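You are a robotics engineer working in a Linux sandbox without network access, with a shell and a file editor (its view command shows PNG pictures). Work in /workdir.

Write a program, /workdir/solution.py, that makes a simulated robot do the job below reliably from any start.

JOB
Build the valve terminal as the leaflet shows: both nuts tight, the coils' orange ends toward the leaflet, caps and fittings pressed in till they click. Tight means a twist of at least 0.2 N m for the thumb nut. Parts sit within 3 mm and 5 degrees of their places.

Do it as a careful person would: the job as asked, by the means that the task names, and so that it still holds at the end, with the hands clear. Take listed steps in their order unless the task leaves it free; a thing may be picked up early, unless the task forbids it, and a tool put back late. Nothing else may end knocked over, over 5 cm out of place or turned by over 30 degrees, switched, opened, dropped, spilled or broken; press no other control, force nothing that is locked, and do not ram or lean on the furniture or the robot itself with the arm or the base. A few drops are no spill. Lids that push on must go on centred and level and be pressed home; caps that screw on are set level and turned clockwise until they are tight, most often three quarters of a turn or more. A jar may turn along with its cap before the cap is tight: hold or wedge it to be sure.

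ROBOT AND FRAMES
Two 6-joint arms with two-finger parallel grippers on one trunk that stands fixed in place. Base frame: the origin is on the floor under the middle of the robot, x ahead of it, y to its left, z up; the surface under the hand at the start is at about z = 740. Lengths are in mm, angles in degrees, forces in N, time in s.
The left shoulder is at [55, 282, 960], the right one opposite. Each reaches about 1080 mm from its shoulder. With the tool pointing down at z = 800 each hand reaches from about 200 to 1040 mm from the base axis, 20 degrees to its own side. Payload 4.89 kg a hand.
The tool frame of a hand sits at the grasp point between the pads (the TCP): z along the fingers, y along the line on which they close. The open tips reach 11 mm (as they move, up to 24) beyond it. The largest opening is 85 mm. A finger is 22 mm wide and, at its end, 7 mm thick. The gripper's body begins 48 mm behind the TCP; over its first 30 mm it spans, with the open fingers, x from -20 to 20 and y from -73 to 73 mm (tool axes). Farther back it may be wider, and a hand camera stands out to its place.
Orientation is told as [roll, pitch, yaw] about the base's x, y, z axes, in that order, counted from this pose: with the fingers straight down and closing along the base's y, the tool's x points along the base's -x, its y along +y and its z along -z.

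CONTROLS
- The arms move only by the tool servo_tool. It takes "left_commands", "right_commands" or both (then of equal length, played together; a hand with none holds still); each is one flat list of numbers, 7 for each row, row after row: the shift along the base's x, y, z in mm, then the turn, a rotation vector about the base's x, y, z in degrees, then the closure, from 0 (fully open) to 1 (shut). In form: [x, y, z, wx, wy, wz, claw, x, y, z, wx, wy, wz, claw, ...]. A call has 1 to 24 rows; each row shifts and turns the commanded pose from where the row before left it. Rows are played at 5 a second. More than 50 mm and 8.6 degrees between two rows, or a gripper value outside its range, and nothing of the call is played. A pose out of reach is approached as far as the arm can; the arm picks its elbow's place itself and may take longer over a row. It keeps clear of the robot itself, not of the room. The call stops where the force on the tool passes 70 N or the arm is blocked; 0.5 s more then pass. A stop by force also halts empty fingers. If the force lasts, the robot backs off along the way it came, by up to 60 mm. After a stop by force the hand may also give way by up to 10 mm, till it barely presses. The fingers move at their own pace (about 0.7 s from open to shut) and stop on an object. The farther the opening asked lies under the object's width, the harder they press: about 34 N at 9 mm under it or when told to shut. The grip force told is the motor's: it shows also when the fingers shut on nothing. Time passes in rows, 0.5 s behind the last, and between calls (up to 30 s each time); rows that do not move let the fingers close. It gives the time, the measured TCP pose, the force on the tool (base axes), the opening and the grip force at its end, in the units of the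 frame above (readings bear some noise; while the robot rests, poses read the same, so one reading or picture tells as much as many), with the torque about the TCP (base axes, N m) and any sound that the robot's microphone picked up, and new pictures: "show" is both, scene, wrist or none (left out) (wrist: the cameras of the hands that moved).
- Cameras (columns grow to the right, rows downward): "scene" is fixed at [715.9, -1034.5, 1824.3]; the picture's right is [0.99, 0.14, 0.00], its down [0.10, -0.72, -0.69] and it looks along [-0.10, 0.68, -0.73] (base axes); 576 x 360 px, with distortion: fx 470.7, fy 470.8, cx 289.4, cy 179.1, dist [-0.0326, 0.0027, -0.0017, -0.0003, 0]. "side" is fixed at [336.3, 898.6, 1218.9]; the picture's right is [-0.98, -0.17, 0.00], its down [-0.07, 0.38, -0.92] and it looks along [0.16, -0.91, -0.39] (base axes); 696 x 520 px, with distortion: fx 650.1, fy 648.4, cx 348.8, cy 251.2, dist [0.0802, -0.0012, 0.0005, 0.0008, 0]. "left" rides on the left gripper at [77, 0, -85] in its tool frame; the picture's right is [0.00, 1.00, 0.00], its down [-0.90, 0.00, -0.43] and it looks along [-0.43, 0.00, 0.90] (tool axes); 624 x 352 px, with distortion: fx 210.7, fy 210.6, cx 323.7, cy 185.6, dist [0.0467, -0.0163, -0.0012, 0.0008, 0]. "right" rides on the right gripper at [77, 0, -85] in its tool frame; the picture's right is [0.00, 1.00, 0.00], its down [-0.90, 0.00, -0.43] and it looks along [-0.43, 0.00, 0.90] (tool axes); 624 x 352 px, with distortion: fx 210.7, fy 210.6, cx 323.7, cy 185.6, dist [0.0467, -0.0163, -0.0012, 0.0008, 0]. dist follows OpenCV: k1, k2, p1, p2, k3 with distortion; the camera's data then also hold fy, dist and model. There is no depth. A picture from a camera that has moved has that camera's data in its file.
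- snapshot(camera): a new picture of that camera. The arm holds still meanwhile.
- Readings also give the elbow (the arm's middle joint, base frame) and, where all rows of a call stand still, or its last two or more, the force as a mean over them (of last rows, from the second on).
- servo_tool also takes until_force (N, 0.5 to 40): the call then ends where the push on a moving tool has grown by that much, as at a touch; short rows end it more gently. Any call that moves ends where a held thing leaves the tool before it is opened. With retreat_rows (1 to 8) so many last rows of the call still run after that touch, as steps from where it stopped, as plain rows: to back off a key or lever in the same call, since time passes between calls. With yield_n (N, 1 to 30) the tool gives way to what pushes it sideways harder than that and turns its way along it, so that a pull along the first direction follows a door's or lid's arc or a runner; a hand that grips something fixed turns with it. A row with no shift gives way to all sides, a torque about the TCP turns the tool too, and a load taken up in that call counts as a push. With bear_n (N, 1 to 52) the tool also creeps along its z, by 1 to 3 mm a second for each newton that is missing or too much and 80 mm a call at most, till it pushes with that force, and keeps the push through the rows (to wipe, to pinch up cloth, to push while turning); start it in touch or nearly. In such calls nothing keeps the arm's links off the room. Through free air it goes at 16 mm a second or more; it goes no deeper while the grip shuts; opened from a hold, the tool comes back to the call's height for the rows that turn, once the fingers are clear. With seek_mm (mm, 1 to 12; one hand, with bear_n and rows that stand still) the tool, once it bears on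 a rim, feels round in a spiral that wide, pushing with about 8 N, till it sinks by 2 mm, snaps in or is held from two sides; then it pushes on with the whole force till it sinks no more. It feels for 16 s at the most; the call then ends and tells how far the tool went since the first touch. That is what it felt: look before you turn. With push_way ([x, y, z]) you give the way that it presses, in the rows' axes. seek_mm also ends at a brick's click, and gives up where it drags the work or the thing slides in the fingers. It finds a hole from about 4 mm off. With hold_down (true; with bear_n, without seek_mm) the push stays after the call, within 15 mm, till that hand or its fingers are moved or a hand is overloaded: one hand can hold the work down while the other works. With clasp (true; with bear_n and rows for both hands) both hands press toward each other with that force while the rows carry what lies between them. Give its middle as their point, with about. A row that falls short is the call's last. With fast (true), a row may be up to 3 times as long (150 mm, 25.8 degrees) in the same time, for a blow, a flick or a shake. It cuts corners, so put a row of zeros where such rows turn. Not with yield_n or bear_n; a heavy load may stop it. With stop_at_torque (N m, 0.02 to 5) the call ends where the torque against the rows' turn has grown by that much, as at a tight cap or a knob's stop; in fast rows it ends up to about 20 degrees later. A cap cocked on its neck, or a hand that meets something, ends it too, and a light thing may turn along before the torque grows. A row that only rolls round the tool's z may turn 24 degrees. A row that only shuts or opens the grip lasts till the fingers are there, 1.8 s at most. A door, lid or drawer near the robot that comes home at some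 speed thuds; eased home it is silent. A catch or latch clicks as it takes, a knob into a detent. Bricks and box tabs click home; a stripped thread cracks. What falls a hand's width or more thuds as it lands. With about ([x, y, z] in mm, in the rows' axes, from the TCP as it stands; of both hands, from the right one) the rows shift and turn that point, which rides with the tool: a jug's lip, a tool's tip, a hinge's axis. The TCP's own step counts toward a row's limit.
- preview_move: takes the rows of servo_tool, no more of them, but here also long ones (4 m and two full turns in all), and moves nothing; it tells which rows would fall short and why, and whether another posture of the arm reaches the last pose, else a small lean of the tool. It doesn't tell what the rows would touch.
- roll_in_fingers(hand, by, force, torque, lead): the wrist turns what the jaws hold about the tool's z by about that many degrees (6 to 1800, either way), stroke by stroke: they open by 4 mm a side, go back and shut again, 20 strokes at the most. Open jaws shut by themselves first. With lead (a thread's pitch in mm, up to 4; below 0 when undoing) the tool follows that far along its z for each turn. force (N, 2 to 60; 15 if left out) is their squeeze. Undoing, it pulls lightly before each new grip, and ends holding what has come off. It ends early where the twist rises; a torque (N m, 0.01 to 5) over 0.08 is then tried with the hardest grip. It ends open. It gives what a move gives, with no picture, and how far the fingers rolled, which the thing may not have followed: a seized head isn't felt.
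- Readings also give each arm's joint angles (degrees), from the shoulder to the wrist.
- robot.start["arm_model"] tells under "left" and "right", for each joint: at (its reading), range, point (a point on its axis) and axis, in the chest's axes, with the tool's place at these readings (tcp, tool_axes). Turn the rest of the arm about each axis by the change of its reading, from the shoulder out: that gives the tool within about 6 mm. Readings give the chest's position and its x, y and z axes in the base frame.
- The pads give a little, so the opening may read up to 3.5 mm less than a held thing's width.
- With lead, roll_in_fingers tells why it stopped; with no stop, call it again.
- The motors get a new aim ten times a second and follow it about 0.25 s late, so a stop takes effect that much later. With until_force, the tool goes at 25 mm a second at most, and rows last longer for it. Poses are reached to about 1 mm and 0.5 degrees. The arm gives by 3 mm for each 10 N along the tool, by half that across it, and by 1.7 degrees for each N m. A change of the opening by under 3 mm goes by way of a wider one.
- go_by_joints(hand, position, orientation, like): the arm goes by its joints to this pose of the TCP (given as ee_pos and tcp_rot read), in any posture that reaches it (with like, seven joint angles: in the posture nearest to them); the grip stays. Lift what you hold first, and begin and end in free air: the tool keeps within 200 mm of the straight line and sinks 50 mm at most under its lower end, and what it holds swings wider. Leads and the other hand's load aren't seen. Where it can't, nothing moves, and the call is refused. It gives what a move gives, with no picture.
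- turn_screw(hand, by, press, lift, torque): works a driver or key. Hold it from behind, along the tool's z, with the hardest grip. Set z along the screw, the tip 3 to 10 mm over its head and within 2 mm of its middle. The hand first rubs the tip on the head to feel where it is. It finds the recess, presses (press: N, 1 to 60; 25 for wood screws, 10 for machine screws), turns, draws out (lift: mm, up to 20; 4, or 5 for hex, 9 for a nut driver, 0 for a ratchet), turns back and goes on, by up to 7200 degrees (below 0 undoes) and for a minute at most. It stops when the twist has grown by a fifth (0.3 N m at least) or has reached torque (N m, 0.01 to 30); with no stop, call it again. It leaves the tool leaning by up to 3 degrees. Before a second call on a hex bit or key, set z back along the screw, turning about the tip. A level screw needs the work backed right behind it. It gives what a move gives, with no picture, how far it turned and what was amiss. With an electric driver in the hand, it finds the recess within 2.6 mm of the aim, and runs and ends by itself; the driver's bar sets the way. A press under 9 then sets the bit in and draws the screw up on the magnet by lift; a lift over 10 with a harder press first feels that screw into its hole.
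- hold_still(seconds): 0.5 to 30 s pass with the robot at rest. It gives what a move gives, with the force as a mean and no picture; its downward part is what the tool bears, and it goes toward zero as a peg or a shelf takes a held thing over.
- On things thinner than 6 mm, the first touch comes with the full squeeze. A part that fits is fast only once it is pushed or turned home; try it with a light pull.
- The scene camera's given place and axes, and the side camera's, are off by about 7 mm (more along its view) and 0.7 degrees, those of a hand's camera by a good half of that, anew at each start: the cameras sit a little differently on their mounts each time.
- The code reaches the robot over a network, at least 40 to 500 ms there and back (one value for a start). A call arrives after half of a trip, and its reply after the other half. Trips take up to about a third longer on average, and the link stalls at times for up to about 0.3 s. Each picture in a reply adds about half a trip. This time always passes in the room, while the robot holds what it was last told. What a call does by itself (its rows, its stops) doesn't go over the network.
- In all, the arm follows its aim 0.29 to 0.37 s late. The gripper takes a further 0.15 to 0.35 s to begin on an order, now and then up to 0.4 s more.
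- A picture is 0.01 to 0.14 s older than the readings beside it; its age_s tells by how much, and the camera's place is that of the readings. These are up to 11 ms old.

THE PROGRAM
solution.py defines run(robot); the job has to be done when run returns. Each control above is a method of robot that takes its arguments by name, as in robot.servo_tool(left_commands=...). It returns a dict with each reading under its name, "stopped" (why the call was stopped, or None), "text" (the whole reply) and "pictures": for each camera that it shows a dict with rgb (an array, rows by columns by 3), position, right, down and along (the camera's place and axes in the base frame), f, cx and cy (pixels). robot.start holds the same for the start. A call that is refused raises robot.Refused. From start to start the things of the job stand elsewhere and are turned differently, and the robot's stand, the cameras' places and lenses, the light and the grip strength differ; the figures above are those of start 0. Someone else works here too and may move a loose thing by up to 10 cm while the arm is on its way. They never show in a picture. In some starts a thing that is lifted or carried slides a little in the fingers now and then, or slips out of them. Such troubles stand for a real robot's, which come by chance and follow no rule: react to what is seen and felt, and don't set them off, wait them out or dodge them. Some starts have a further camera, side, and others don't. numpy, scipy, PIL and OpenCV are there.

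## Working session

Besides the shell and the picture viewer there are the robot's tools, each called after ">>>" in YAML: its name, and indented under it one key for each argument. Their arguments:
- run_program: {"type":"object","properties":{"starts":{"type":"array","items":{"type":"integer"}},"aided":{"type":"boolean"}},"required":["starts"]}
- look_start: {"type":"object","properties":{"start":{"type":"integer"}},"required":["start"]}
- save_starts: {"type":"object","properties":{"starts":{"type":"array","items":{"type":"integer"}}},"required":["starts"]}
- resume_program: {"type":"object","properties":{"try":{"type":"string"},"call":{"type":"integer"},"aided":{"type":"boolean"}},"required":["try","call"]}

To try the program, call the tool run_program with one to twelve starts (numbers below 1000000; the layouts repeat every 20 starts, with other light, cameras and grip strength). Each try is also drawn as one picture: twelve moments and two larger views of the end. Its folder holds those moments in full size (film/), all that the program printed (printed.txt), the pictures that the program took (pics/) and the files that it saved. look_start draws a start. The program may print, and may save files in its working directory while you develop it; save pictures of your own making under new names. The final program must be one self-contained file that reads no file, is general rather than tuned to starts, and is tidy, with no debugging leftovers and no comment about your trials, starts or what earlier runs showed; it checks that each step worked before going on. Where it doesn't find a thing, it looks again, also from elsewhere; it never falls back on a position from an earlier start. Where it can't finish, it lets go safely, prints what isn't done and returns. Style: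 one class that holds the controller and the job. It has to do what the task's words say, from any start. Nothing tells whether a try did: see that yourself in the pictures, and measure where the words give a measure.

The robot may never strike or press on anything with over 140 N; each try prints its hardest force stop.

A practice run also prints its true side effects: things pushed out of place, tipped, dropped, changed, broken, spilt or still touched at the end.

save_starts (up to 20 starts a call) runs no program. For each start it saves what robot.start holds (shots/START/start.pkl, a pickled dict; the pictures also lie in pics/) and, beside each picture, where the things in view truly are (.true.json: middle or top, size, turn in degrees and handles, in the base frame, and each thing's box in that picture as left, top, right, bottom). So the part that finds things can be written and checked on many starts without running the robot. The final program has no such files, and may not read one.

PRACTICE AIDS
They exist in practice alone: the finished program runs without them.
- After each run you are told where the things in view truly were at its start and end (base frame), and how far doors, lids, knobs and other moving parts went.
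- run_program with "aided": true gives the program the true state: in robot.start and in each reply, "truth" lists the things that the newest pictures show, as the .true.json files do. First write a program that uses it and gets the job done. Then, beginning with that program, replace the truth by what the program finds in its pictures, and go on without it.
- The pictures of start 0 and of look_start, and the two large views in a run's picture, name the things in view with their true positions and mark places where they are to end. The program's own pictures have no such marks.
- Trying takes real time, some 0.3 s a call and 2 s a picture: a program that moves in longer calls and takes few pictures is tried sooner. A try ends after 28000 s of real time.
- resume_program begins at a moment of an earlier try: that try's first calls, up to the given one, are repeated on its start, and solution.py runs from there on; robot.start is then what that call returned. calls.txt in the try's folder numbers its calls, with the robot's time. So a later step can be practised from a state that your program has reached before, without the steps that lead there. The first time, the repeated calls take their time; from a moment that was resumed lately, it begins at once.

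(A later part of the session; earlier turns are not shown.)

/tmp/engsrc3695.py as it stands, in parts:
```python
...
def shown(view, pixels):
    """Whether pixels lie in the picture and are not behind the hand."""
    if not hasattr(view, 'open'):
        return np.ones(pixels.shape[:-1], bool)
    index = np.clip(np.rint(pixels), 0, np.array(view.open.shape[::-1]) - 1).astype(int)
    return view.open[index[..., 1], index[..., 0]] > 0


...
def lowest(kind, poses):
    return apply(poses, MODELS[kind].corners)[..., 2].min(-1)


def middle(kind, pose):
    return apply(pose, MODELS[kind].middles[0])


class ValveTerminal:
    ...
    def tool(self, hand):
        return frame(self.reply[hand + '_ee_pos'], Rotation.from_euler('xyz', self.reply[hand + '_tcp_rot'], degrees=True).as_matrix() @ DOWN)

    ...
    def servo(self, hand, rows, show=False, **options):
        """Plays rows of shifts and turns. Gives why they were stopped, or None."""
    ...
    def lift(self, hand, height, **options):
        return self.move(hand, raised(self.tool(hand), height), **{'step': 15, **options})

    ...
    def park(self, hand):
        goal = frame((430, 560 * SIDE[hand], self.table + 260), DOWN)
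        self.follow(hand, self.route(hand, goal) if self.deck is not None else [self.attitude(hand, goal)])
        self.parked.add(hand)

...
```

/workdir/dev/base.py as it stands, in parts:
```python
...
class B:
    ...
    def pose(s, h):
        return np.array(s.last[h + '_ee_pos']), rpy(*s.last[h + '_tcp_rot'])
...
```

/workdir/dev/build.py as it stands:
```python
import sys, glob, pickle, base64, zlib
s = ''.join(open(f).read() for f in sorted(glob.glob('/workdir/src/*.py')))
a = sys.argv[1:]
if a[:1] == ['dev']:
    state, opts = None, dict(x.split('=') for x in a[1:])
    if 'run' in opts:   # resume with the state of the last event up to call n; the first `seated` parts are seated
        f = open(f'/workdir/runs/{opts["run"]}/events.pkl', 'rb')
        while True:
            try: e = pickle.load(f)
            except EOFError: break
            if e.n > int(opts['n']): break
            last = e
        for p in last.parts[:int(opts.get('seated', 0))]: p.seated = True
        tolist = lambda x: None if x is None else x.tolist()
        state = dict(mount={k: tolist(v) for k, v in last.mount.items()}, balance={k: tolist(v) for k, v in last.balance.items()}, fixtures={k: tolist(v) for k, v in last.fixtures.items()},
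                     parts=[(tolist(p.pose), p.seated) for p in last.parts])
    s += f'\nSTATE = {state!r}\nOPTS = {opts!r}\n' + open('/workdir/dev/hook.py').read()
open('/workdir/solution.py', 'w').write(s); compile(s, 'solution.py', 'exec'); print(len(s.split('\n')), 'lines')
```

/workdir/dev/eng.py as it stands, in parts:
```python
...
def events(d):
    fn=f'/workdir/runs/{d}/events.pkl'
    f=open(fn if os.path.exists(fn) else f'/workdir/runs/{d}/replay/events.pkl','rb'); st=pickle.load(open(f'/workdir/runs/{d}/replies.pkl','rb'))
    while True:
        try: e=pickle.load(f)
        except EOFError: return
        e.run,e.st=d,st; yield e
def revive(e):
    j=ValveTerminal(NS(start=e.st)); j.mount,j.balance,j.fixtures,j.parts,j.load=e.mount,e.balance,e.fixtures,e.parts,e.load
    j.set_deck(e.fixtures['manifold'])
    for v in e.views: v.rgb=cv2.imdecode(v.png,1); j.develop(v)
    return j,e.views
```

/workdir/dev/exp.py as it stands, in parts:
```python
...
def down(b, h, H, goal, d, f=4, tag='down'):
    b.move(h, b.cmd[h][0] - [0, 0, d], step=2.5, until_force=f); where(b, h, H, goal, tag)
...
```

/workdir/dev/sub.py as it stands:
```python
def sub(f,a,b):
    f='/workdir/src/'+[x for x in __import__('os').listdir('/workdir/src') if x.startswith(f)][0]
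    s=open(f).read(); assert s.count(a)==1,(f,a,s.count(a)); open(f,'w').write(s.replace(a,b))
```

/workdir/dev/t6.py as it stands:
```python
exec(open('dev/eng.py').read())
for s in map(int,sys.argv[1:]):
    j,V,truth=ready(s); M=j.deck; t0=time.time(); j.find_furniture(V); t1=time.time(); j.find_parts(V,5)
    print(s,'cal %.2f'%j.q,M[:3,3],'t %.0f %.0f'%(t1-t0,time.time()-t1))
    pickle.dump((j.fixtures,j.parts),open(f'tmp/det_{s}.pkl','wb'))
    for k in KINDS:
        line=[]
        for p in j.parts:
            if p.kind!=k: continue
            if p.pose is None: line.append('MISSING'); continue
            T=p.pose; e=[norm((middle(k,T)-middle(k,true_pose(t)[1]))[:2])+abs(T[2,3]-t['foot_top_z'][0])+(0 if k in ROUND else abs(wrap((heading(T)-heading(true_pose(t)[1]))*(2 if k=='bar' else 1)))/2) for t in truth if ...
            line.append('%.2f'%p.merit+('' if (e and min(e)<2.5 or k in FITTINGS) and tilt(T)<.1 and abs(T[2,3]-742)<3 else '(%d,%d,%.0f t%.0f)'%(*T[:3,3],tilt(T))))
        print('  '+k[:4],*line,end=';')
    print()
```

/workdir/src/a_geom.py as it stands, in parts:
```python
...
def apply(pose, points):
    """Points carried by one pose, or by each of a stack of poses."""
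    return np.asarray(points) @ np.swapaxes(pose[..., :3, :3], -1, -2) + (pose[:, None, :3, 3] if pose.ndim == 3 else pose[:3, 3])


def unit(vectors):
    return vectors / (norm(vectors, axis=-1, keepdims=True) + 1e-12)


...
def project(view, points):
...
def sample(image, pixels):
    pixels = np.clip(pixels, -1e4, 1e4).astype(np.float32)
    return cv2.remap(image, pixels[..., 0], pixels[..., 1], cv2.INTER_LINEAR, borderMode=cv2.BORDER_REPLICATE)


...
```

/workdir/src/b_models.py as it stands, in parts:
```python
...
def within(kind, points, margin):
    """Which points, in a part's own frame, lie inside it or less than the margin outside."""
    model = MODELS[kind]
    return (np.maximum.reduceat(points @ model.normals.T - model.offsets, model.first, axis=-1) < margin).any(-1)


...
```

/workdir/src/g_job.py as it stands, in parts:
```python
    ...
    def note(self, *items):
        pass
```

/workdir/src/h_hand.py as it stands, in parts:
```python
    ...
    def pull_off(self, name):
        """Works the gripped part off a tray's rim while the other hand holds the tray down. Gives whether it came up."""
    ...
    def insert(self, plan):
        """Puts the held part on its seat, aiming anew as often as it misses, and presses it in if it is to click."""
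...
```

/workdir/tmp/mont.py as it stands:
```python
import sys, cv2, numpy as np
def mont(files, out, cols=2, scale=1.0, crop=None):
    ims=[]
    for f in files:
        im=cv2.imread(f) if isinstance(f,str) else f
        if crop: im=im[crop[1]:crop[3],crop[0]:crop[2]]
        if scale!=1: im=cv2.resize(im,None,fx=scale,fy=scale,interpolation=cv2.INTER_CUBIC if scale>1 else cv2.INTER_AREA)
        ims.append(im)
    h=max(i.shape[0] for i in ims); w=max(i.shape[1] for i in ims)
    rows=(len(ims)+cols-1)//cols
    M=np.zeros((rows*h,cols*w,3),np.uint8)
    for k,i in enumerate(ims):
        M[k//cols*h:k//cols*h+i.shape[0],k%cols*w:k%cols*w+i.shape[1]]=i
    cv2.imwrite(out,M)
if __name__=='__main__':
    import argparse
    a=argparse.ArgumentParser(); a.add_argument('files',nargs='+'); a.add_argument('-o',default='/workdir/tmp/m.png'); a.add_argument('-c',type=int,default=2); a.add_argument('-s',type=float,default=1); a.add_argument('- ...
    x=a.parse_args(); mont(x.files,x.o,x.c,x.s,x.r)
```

```bash
cd /workdir
cat dev/t13.py; cat dev/eng.py; cat dev/sub.py; cat dev/det.sh; cat dev/t9.py
```

```text
exec(open('dev/eng.py').read())
acc=0;wt=0
for d in sys.argv[1:]:
  for e in events(d):
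    j,V=revive(e); L=j.fixtures['leaflet']
    u=unit(np.array([142,0,257.])); g=np.mgrid[294:0:-.25,210:-210:-.25]; P=apply(L,g[0][...,None]*u+g[1][...,None]*[0,1,0])
    for v in V:
        dist=norm(P-v.pose[:3,3],axis=2)
        if dist.min()>260: continue
        px=project(v,P); w=shown(v,px)*(200/dist)**12*(((P-v.pose[:3,3])@v.pose[:3,2])>20)
        if np.isscalar(acc): acc=np.zeros((*w.shape,3),'f4'); wt=np.zeros(w.shape)
        m=w>wt; acc[m]=sample(v.image,px)[m]; wt[m]=w[m]
    if e.tag=='find_parts': break
cv2.imwrite('tmp/a.png',np.clip(acc[:,:,::-1]*1.2,0,255).astype('u1'))
import sys, pickle, glob, json, time, os
sys.path.insert(0,'/workdir/tmp')
from mont import mont
src=''.join(open(f).read() for f in sorted(glob.glob('/workdir/src/*.py')))
fn=f'/tmp/engsrc{os.getpid()}.py'; open(fn,'w').write(src); exec(compile(src,fn,'exec'))
np.set_printoptions(suppress=True,linewidth=200,precision=2,legacy='1.25')
NAME={'blue solenoid valve':'blue valve','white solenoid valve':'white valve','solenoid coil':'coil','clamp bar':'bar','red coil cap':'cap','thumb nut':'nut','exhaust silencer':'silencer'}
def true_pose(t):
    k=NAME[t['name']]; T=frame([*t['centre'][:2],t['foot_top_z'][0]],turn(0,0,t['yaw']+(0 if k=='bar' else 90)))
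    return k,T@frame([6 if 'valve' in k else -6.3 if k=='coil' else 0,0,0])
def ready(s):
    d = pickle.load(open(sorted(glob.glob(f'/workdir/runs/*_start{s}/survey.pkl'))[-1], 'rb'))
    j=ValveTerminal(NS(start=d['log'][0]['read'])); V=[]; truth={}
    for l in d['log']:
        j.reply=dict(l['read'],pictures={l['hand']:l['pic']}); V.append(j.look(l['hand']))
        for t in l['truth'] or []: truth[(t['name'], *np.round(np.array(t['centre']) / 3))] = t
    j.set_deck(frame(d['M'])); j.q=j.calibrate(V)
    return j,V,list(truth.values())
def draw(v, items, scale=3):
    im = cv2.resize(v.rgb[:, :, ::-1], None, fx=scale, fy=scale, interpolation=cv2.INTER_CUBIC)
    for m, T in items:
        for p in (outline(v, m, T)[1] + .5) * scale - .5: im[int(round(p[1])), int(round(p[0]))] = (0, 255, 0)
    return im
def crop(v,m,T,size=36,scale=5,lines=True):
    c=project(v,apply(T,m.corners)).mean(0); g=np.stack(np.meshgrid(*[np.arange(-size*scale//2,size*scale//2)/scale]*2),-1)+c
    im=np.clip(255*(np.clip(cv2.remap(v.image,g[...,0].astype('f4'),g[...,1].astype('f4'),cv2.INTER_CUBIC),0,255)/255)**.75,0,255).astype(np.uint8)[:,:,::-1].copy()
    if lines:
        for p in ((outline(v,m,T,gap=1.)[1]-c+size/2)*scale).round().astype(int):
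            if (p>=0).all() and (p<size*scale).all(): im[p[1],p[0]]=(0,255,0)
    return im
ALL=(0,1,2,6,9,10,12,13,14,17,19)
def events(d):
    fn=f'/workdir/runs/{d}/events.pkl'
    f=open(fn if os.path.exists(fn) else f'/workdir/runs/{d}/replay/events.pkl','rb'); st=pickle.load(open(f'/workdir/runs/{d}/replies.pkl','rb'))
    while True:
        try: e=pickle.load(f)
        except EOFError: return
        e.run,e.st=d,st; yield e
def revive(e):
    j=ValveTerminal(NS(start=e.st)); j.mount,j.balance,j.fixtures,j.parts,j.load=e.mount,e.balance,e.fixtures,e.parts,e.load
    j.set_deck(e.fixtures['manifold'])
    for v in e.views: v.rgb=cv2.imdecode(v.png,1); j.develop(v)
    return j,e.views
def sub(f,a,b):
    f='/workdir/src/'+[x for x in __import__('os').listdir('/workdir/src') if x.startswith(f)][0]
    s=open(f).read(); assert s.count(a)==1,(f,a,s.count(a)); open(f,'w').write(s.replace(a,b))
export OMP_NUM_THREADS=1 OPENBLAS_NUM_THREADS=1; (python3 dev/t6.py 0 1 2 6 9 10 > tmp/o1 2>&1 & python3 dev/t6.py 12 13 14 17 19 > tmp/o2 2>&1; wait); cat tmp/o1 tmp/o2
exec(open('dev/eng.py').read())
t0=time.time()
for k in KINDS:
    t=time.time(); g=grasps(k); print(k,len(g),'%.1fs'%(time.time()-t),'%.2f'%g[0].cost, g[0].tool[:3,3], g[0].tool[:3,2])
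for s in map(int,sys.argv[1:]):
    st=pickle.load(open(f'shots/{s}/start.pkl','rb'))
    j=ValveTerminal(NS(start=st)); j.fixtures,j.parts=pickle.load(open(f'tmp/det_{s}.pkl','rb')); j.set_deck(j.fixtures['manifold'])
    print('start',s,j.deck[:3,3])
    for kind,seat in STEPS:
        t=time.time(); goals=likewise(kind,j.deck@seat)
        loose=[p for p in j.parts if p.kind==kind and not p.seated and p.pose is not None]
        plans=[(pl,p) for p in loose for pl in [j.plan(p,goals)] if pl]
        if not loose: print('  ',kind,'missing'); continue
        if plans:
            pl,p=min(plans,key=lambda a:a[0].cost)
            print('  ',kind,len(plans),'/',len(loose),pl.hand,'%.1f'%pl.cost,'g%.1f'%pl.grasp.cost,pl.pick[:3,3].round(),j.attitude(pl.hand,pl.pick)[3:].round(),j.attitude(pl.hand,pl.goal@pl.grasp.tool)[3:].round(),'open %.0f'%(pl.opening-pl.grasp.width),'%.1fs'%(time.time()-t))
        else:
            p=loose[0]; print('  ',kind,'NO PLAN',p.pose[:3,3],tilt(p.pose),'%.1fs'%(time.time()-t))
        p.pose,p.seated=goals[0],True
```

```bash
cd /workdir; cat > dev/t17.py <<'E'
exec(open('dev/eng.py').read())
ims=[]
for d in sys.argv[1:]:
  acc=0;wt=0
  for e in events(d):
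    if e.tag!='find_parts': continue
    j,V=revive(e); L=j.fixtures['leaflet']
    u=unit(np.array([142,0,257.])); g=np.mgrid[294:0:-.8,210:-210:-.8]; P=apply(L,g[0][...,None]*u+g[1][...,None]*[0,1,0])
    for v in V:
        dist=norm(P-v.pose[:3,3],axis=2)
        px=project(v,P); w=shown(v,px)*(200/dist)**12*(((P-v.pose[:3,3])@v.pose[:3,2])>20)
        if np.isscalar(acc): acc=np.zeros((*w.shape,3),'f4'); wt=np.zeros(w.shape)
        m=w>wt; acc[m]=sample(v.image,px)[m]; wt[m]=w[m]
    break
  im=np.clip(acc[:,:,::-1]*1.2,0,255).astype('u1').copy(); cv2.putText(im,d,(5,20),0,.6,(0,0,255),2); ims.append(im)
while len(ims)%4: ims.append(ims[0]*0)
cv2.imwrite('tmp/a.png',np.vstack([np.hstack(ims[i:i+4]) for i in range(0,len(ims),4)]))
E
python3 dev/t17.py $(cd runs; ls -d 013_*)
```

```text
(no output)
```

View /workdir/tmp/a.png

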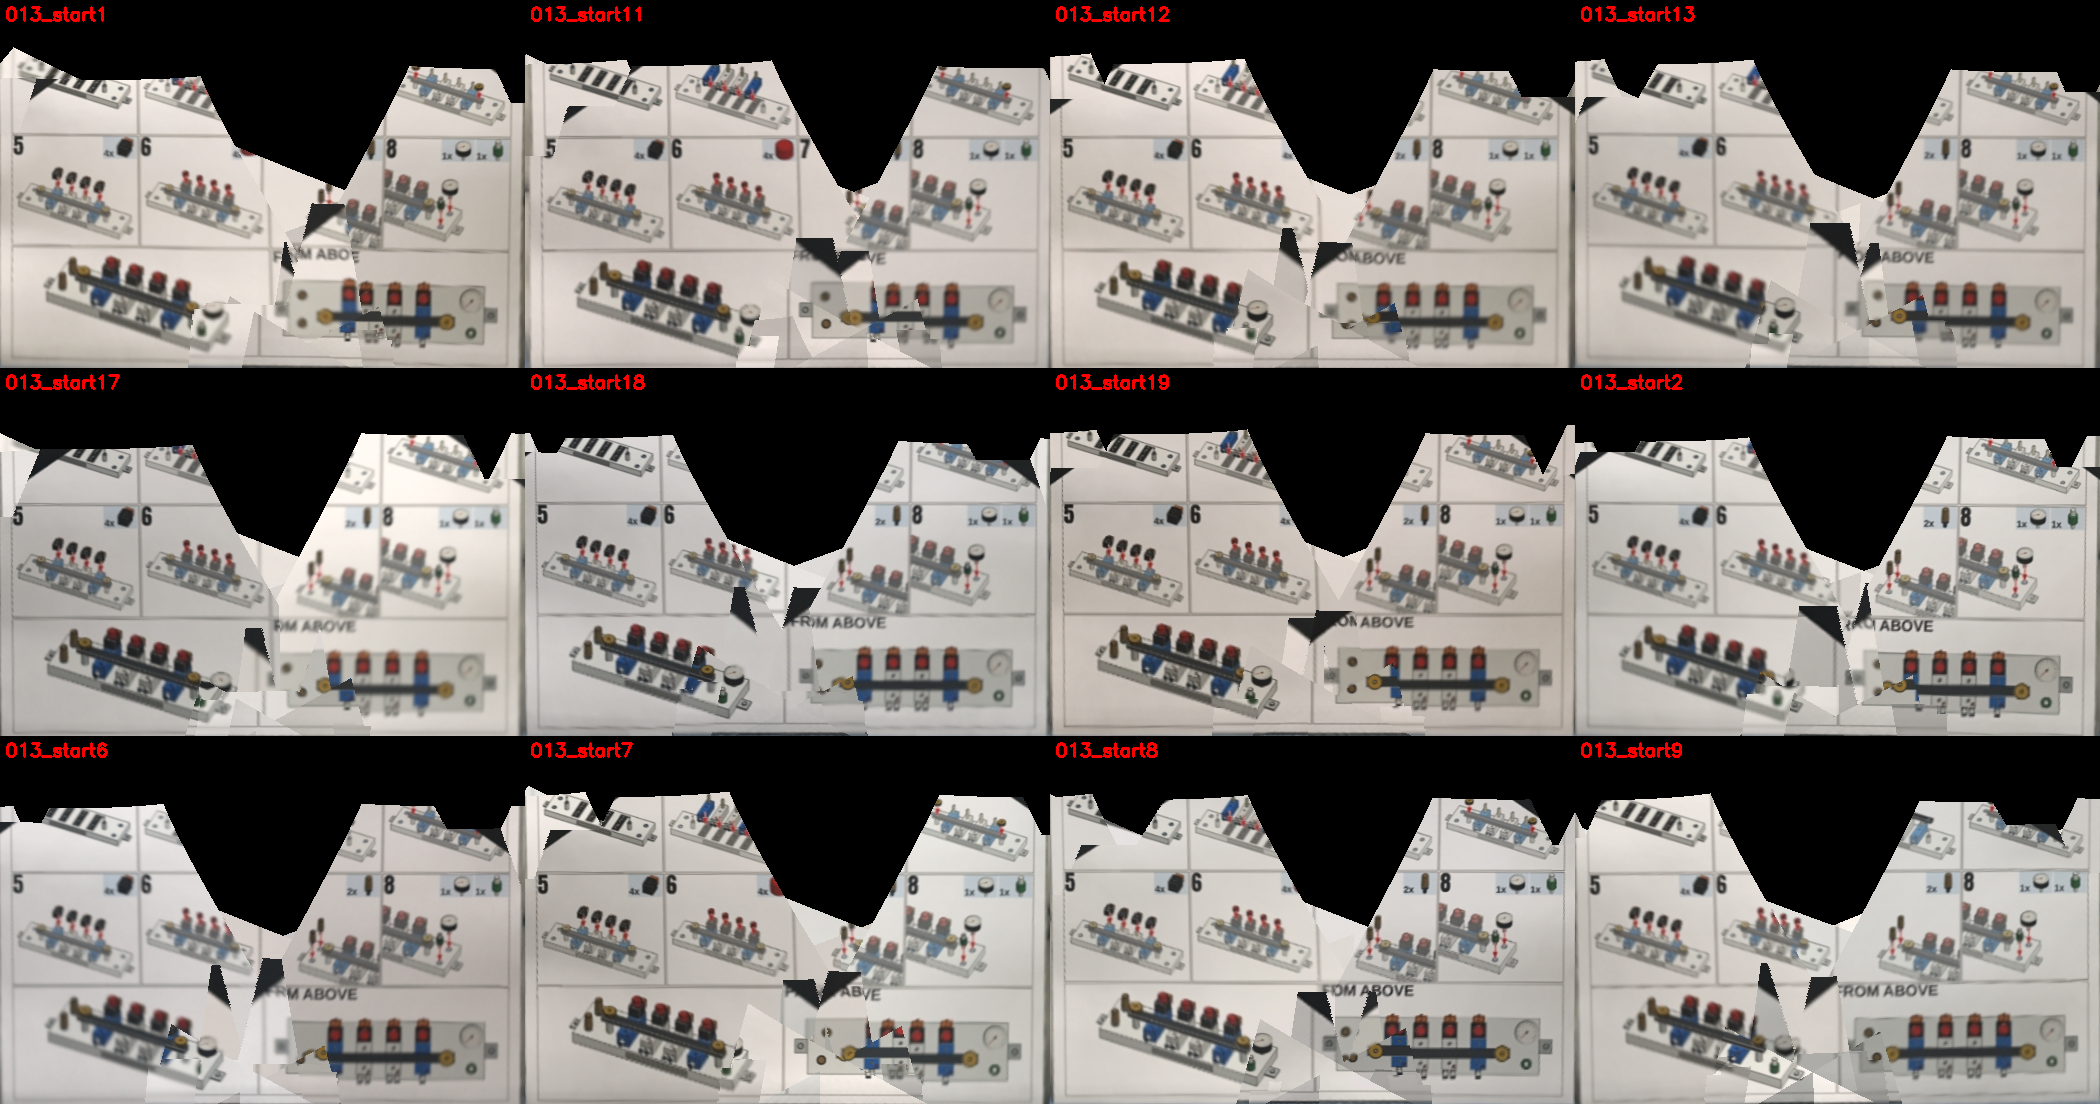

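```bash
cd /workdir; cat > /tmp/e.py <<'E'
import sys; sys.path.insert(0,'dev')
from sub import sub
sub('h_', '''        for name in TRAYS:
            if name in self.fixtures and lowest(kind, pose) < self.table + TRAY_RIM - 2:
                outside = (abs(apply(inv(self.fixtures[name]), middle(kind, pose))) - MODELS[name].corners.max(0))[:2].max()
                if abs(outside + 1.5) < 6:
                    return name
''', '''        for name in set(TRAYS) & set(self.fixtures):
            ring = (MODELS[name].corners.max(0) - 1.5) * np.array([[1, 1, 1], [-1, 1, 1], [-1, -1, 1], [1, -1, 1]])
            rim = np.linspace(ring, np.roll(ring, 1, 0), 200).reshape(-1, 3)
            if within(kind, apply(inv(pose) @ self.fixtures[name], rim), -1.2).any():
                return name
''')
sub('h_', '''        """Works the gripped part off a tray's rim while the other hand holds the tray down. Gives whether it came up."""''',
 '''        """Eases the gripped part off a tray's rim by a light, steady pull while the other hand holds the tray down."""''')
sub('h_', '''        rows = [[0, 0, 0.5, 0, 0, 6 * sign] for sign in (1, 1, -1, -1, -1, -1, 1, 1) * 3]
        for i in range(0, 24, 2):
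            self.servo(hand, rows[i:i + 2]); self.note('pull', self.reply[hand + '_force'], self.reply[hand + '_torque'], self.reply[helper + '_force'], self.reply[helper + '_ee_pos'])
        stopped = self.lift(hand, 15, step=5, still=0, until_force=20)
        if pose is not None:
            self.lift(helper, 60)
            self.park(helper)
        return not stopped
''', '''        start, pull = self.tool(hand)[2, 3], 0
        try:
            for _ in range(40):
                self.servo(hand, [[0, 0, np.clip((STEADY_PULL - pull) / 4, 0, 2), 0, 0, 0]] + [[0] * 6] * 3)
                if -self.reply[hand + '_force'][2] > STEADY_PULL / 2:
                    self.reply = self.robot.hold_still(seconds=15)
                pull = -self.reply[hand + '_force'][2]
                self.note('pull', pull, self.tool(hand)[2, 3] - start)
                if pull < 3 and self.tool(hand)[2, 3] > start + TRAY_RIM:
                    return True
            return False
        finally:
            if pose is not None:
                self.lift(helper, 60)
                self.park(helper)
''')
sub('h_', '''            if self.pull_off(stuck_on) if stuck_on else not self.lift(hand, 20, step=5, still=0, until_force=20):
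''', '''            if (not stuck_on or self.pull_off(stuck_on)) and not self.lift(hand, 20, step=5, still=0, until_force=20):
''')
sub('b_', 'NUT_TRAVEL, NUT_TORQUE, TIGHT = 5.3, 0.32, 0.2', 'NUT_TRAVEL, NUT_TORQUE, TIGHT, STEADY_PULL = 5.3, 0.32, 0.2, 10')
sub('b_', 'lead=13, top=13.4', 'lead=13, top=13.8')
sub('b_', 'LEAST_GAP, LOOK_RISE, MOST_TROUBLES = 2.5, 65, 15', 'LEAST_GAP, LOOK_RISE, MOST_TROUBLES = 2.5, 65, 8')
sub('h_', '''        troubles, upset = 0, False
''', '''        troubles, upset = Counter(), False
''')
sub('h_', '''                troubles, upset = troubles + 1, True
                if troubles > MOST_TROUBLES:
''', '''                step, upset = sum(part.seated for part in self.parts), True
                troubles[step] += 1
                if troubles[step] > MOST_TROUBLES:
''')
sub('a_', 'import re\n', 'import re\nfrom collections import Counter\n')
E
python3 /tmp/e.py; python3 dev/build.py dev; sh dev/det.sh
```

```text
1618 lines
0 cal 0.80 [548.05 -59.99 763.63] t 7 44
  blue 0.73 0.52(517,395,740 t0);  whit 0.65 0.59;  bar 0.77;  nut 0.81 0.75;  coil 0.82 0.73 0.71 0.69;  cap 0.78 0.76 0.71 0.70;  sile 0.81 0.66;  gaug 0.66;  gree 0.70;
1 cal 0.81 [547.93 -59.92 763.85] t 6 50
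  blue 0.77 0.73;  whit 0.62 0.49;  bar 0.79;  nut 0.74 0.74;  coil 0.72 0.72 0.65 0.60;  cap 0.82 0.81 0.75 0.72;  sile 0.74 0.68(703,-286,743 t71);  gaug 0.65;  gree 0.60;
2 cal 0.81 [ 647.95 -160.12  763.67] t 6 51
  blue 0.65 0.41(682,324,740 t0);  whit 0.70 0.61;  bar 0.78;  nut 0.77 0.62;  coil 0.83 0.71 0.70 0.68(628,-369,741 t11);  cap 0.74 0.74 0.71 0.66;  sile 0.75 0.73;  gaug 0.55;  gree 0.65;
6 cal 0.75 [597.87 -60.15 764.  ] t 6 53
  blue 0.68 0.62;  whit 0.61 0.41;  bar 0.78;  nut 0.67 0.67;  coil 0.71 0.70 0.62 0.57;  cap 0.68 0.62 0.62 0.50;  sile 0.65 0.64;  gaug 0.70;  gree 0.55;
9 cal 0.84 [ 647.77 -159.81  763.63] t 7 57
  blue 0.55(834,143,744 t0) 0.33(990,100,753 t90);  whit 0.74 0.65;  bar 0.82;  nut 0.71 0.64;  coil 0.76 0.70 0.68 0.57;  cap 0.73 0.72 0.66 0.61(793,-99,744 t12);  sile 0.70 0.62;  gaug 0.63;  gree 0.62;
10 cal 0.85 [ 598.05 -110.04  764.05] t 8 55
  blue 0.75 0.70;  whit 0.56 0.54;  bar 0.79;  nut 0.75 0.58;  coil 0.72 0.69 0.69 0.61;  cap 0.78 0.73 0.71 0.69;  sile 0.72 0.55;  gaug 0.63;  gree 0.60;
12 cal 0.82 [597.81 -60.05 763.47] t 8 47
  blue 0.67 0.44(549,383,739 t0);  whit 0.65 0.63;  bar 0.77;  nut 0.88 0.81;  coil 0.69 0.67 0.66 0.63;  cap 0.81 0.73 0.70 0.69;  sile 0.68(501,-237,747 t90) 0.66;  gaug 0.69;  gree 0.59;
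13 cal 0.74 [648.   -59.82 763.55] t 8 49
  blue 0.61 0.47;  whit 0.61 0.58;  bar 0.74;  nut 0.65 0.63;  coil 0.74 0.71 0.71 0.56;  cap 0.66 0.62 0.58 0.57;  sile 0.77 0.57;  gaug 0.53;  gree 0.59;
14 cal 0.83 [598.02  -9.95 763.9 ] t 6 44
  blue 0.75 0.63;  whit 0.63 0.60;  bar 0.78;  nut 0.67 0.66;  coil 0.74 0.68 0.64 0.60;  cap 0.75 0.72 0.71 0.67;  sile 0.80 0.73;  gaug 0.63;  gree 0.65;
17 cal 0.76 [ 597.8  -110.14  763.81] t 6 57
  blue 0.68 0.43(722,319,740 t0);  whit 0.74 0.64;  bar 0.80;  nut 0.69(731,-83,744 t4) 0.59;  coil 0.69 0.65 0.61 0.59;  cap 0.68 0.67 0.63 0.63;  sile 0.62 0.59;  gaug 0.56;  gree 0.37;
19 cal 0.84 [ 597.7  -110.22  763.85] t 6 54
  blue 0.69 0.47(656,331,740 t0);  whit 0.75 0.65;  bar 0.81;  nut 0.74 0.64(796,-300,743 t23);  coil 0.76 0.74 0.73 0.69;  cap 0.88 0.86 0.76 0.72;  sile 0.76 0.55(616,-300,743 t71);  gaug 0.68;  gree 0.66;
```

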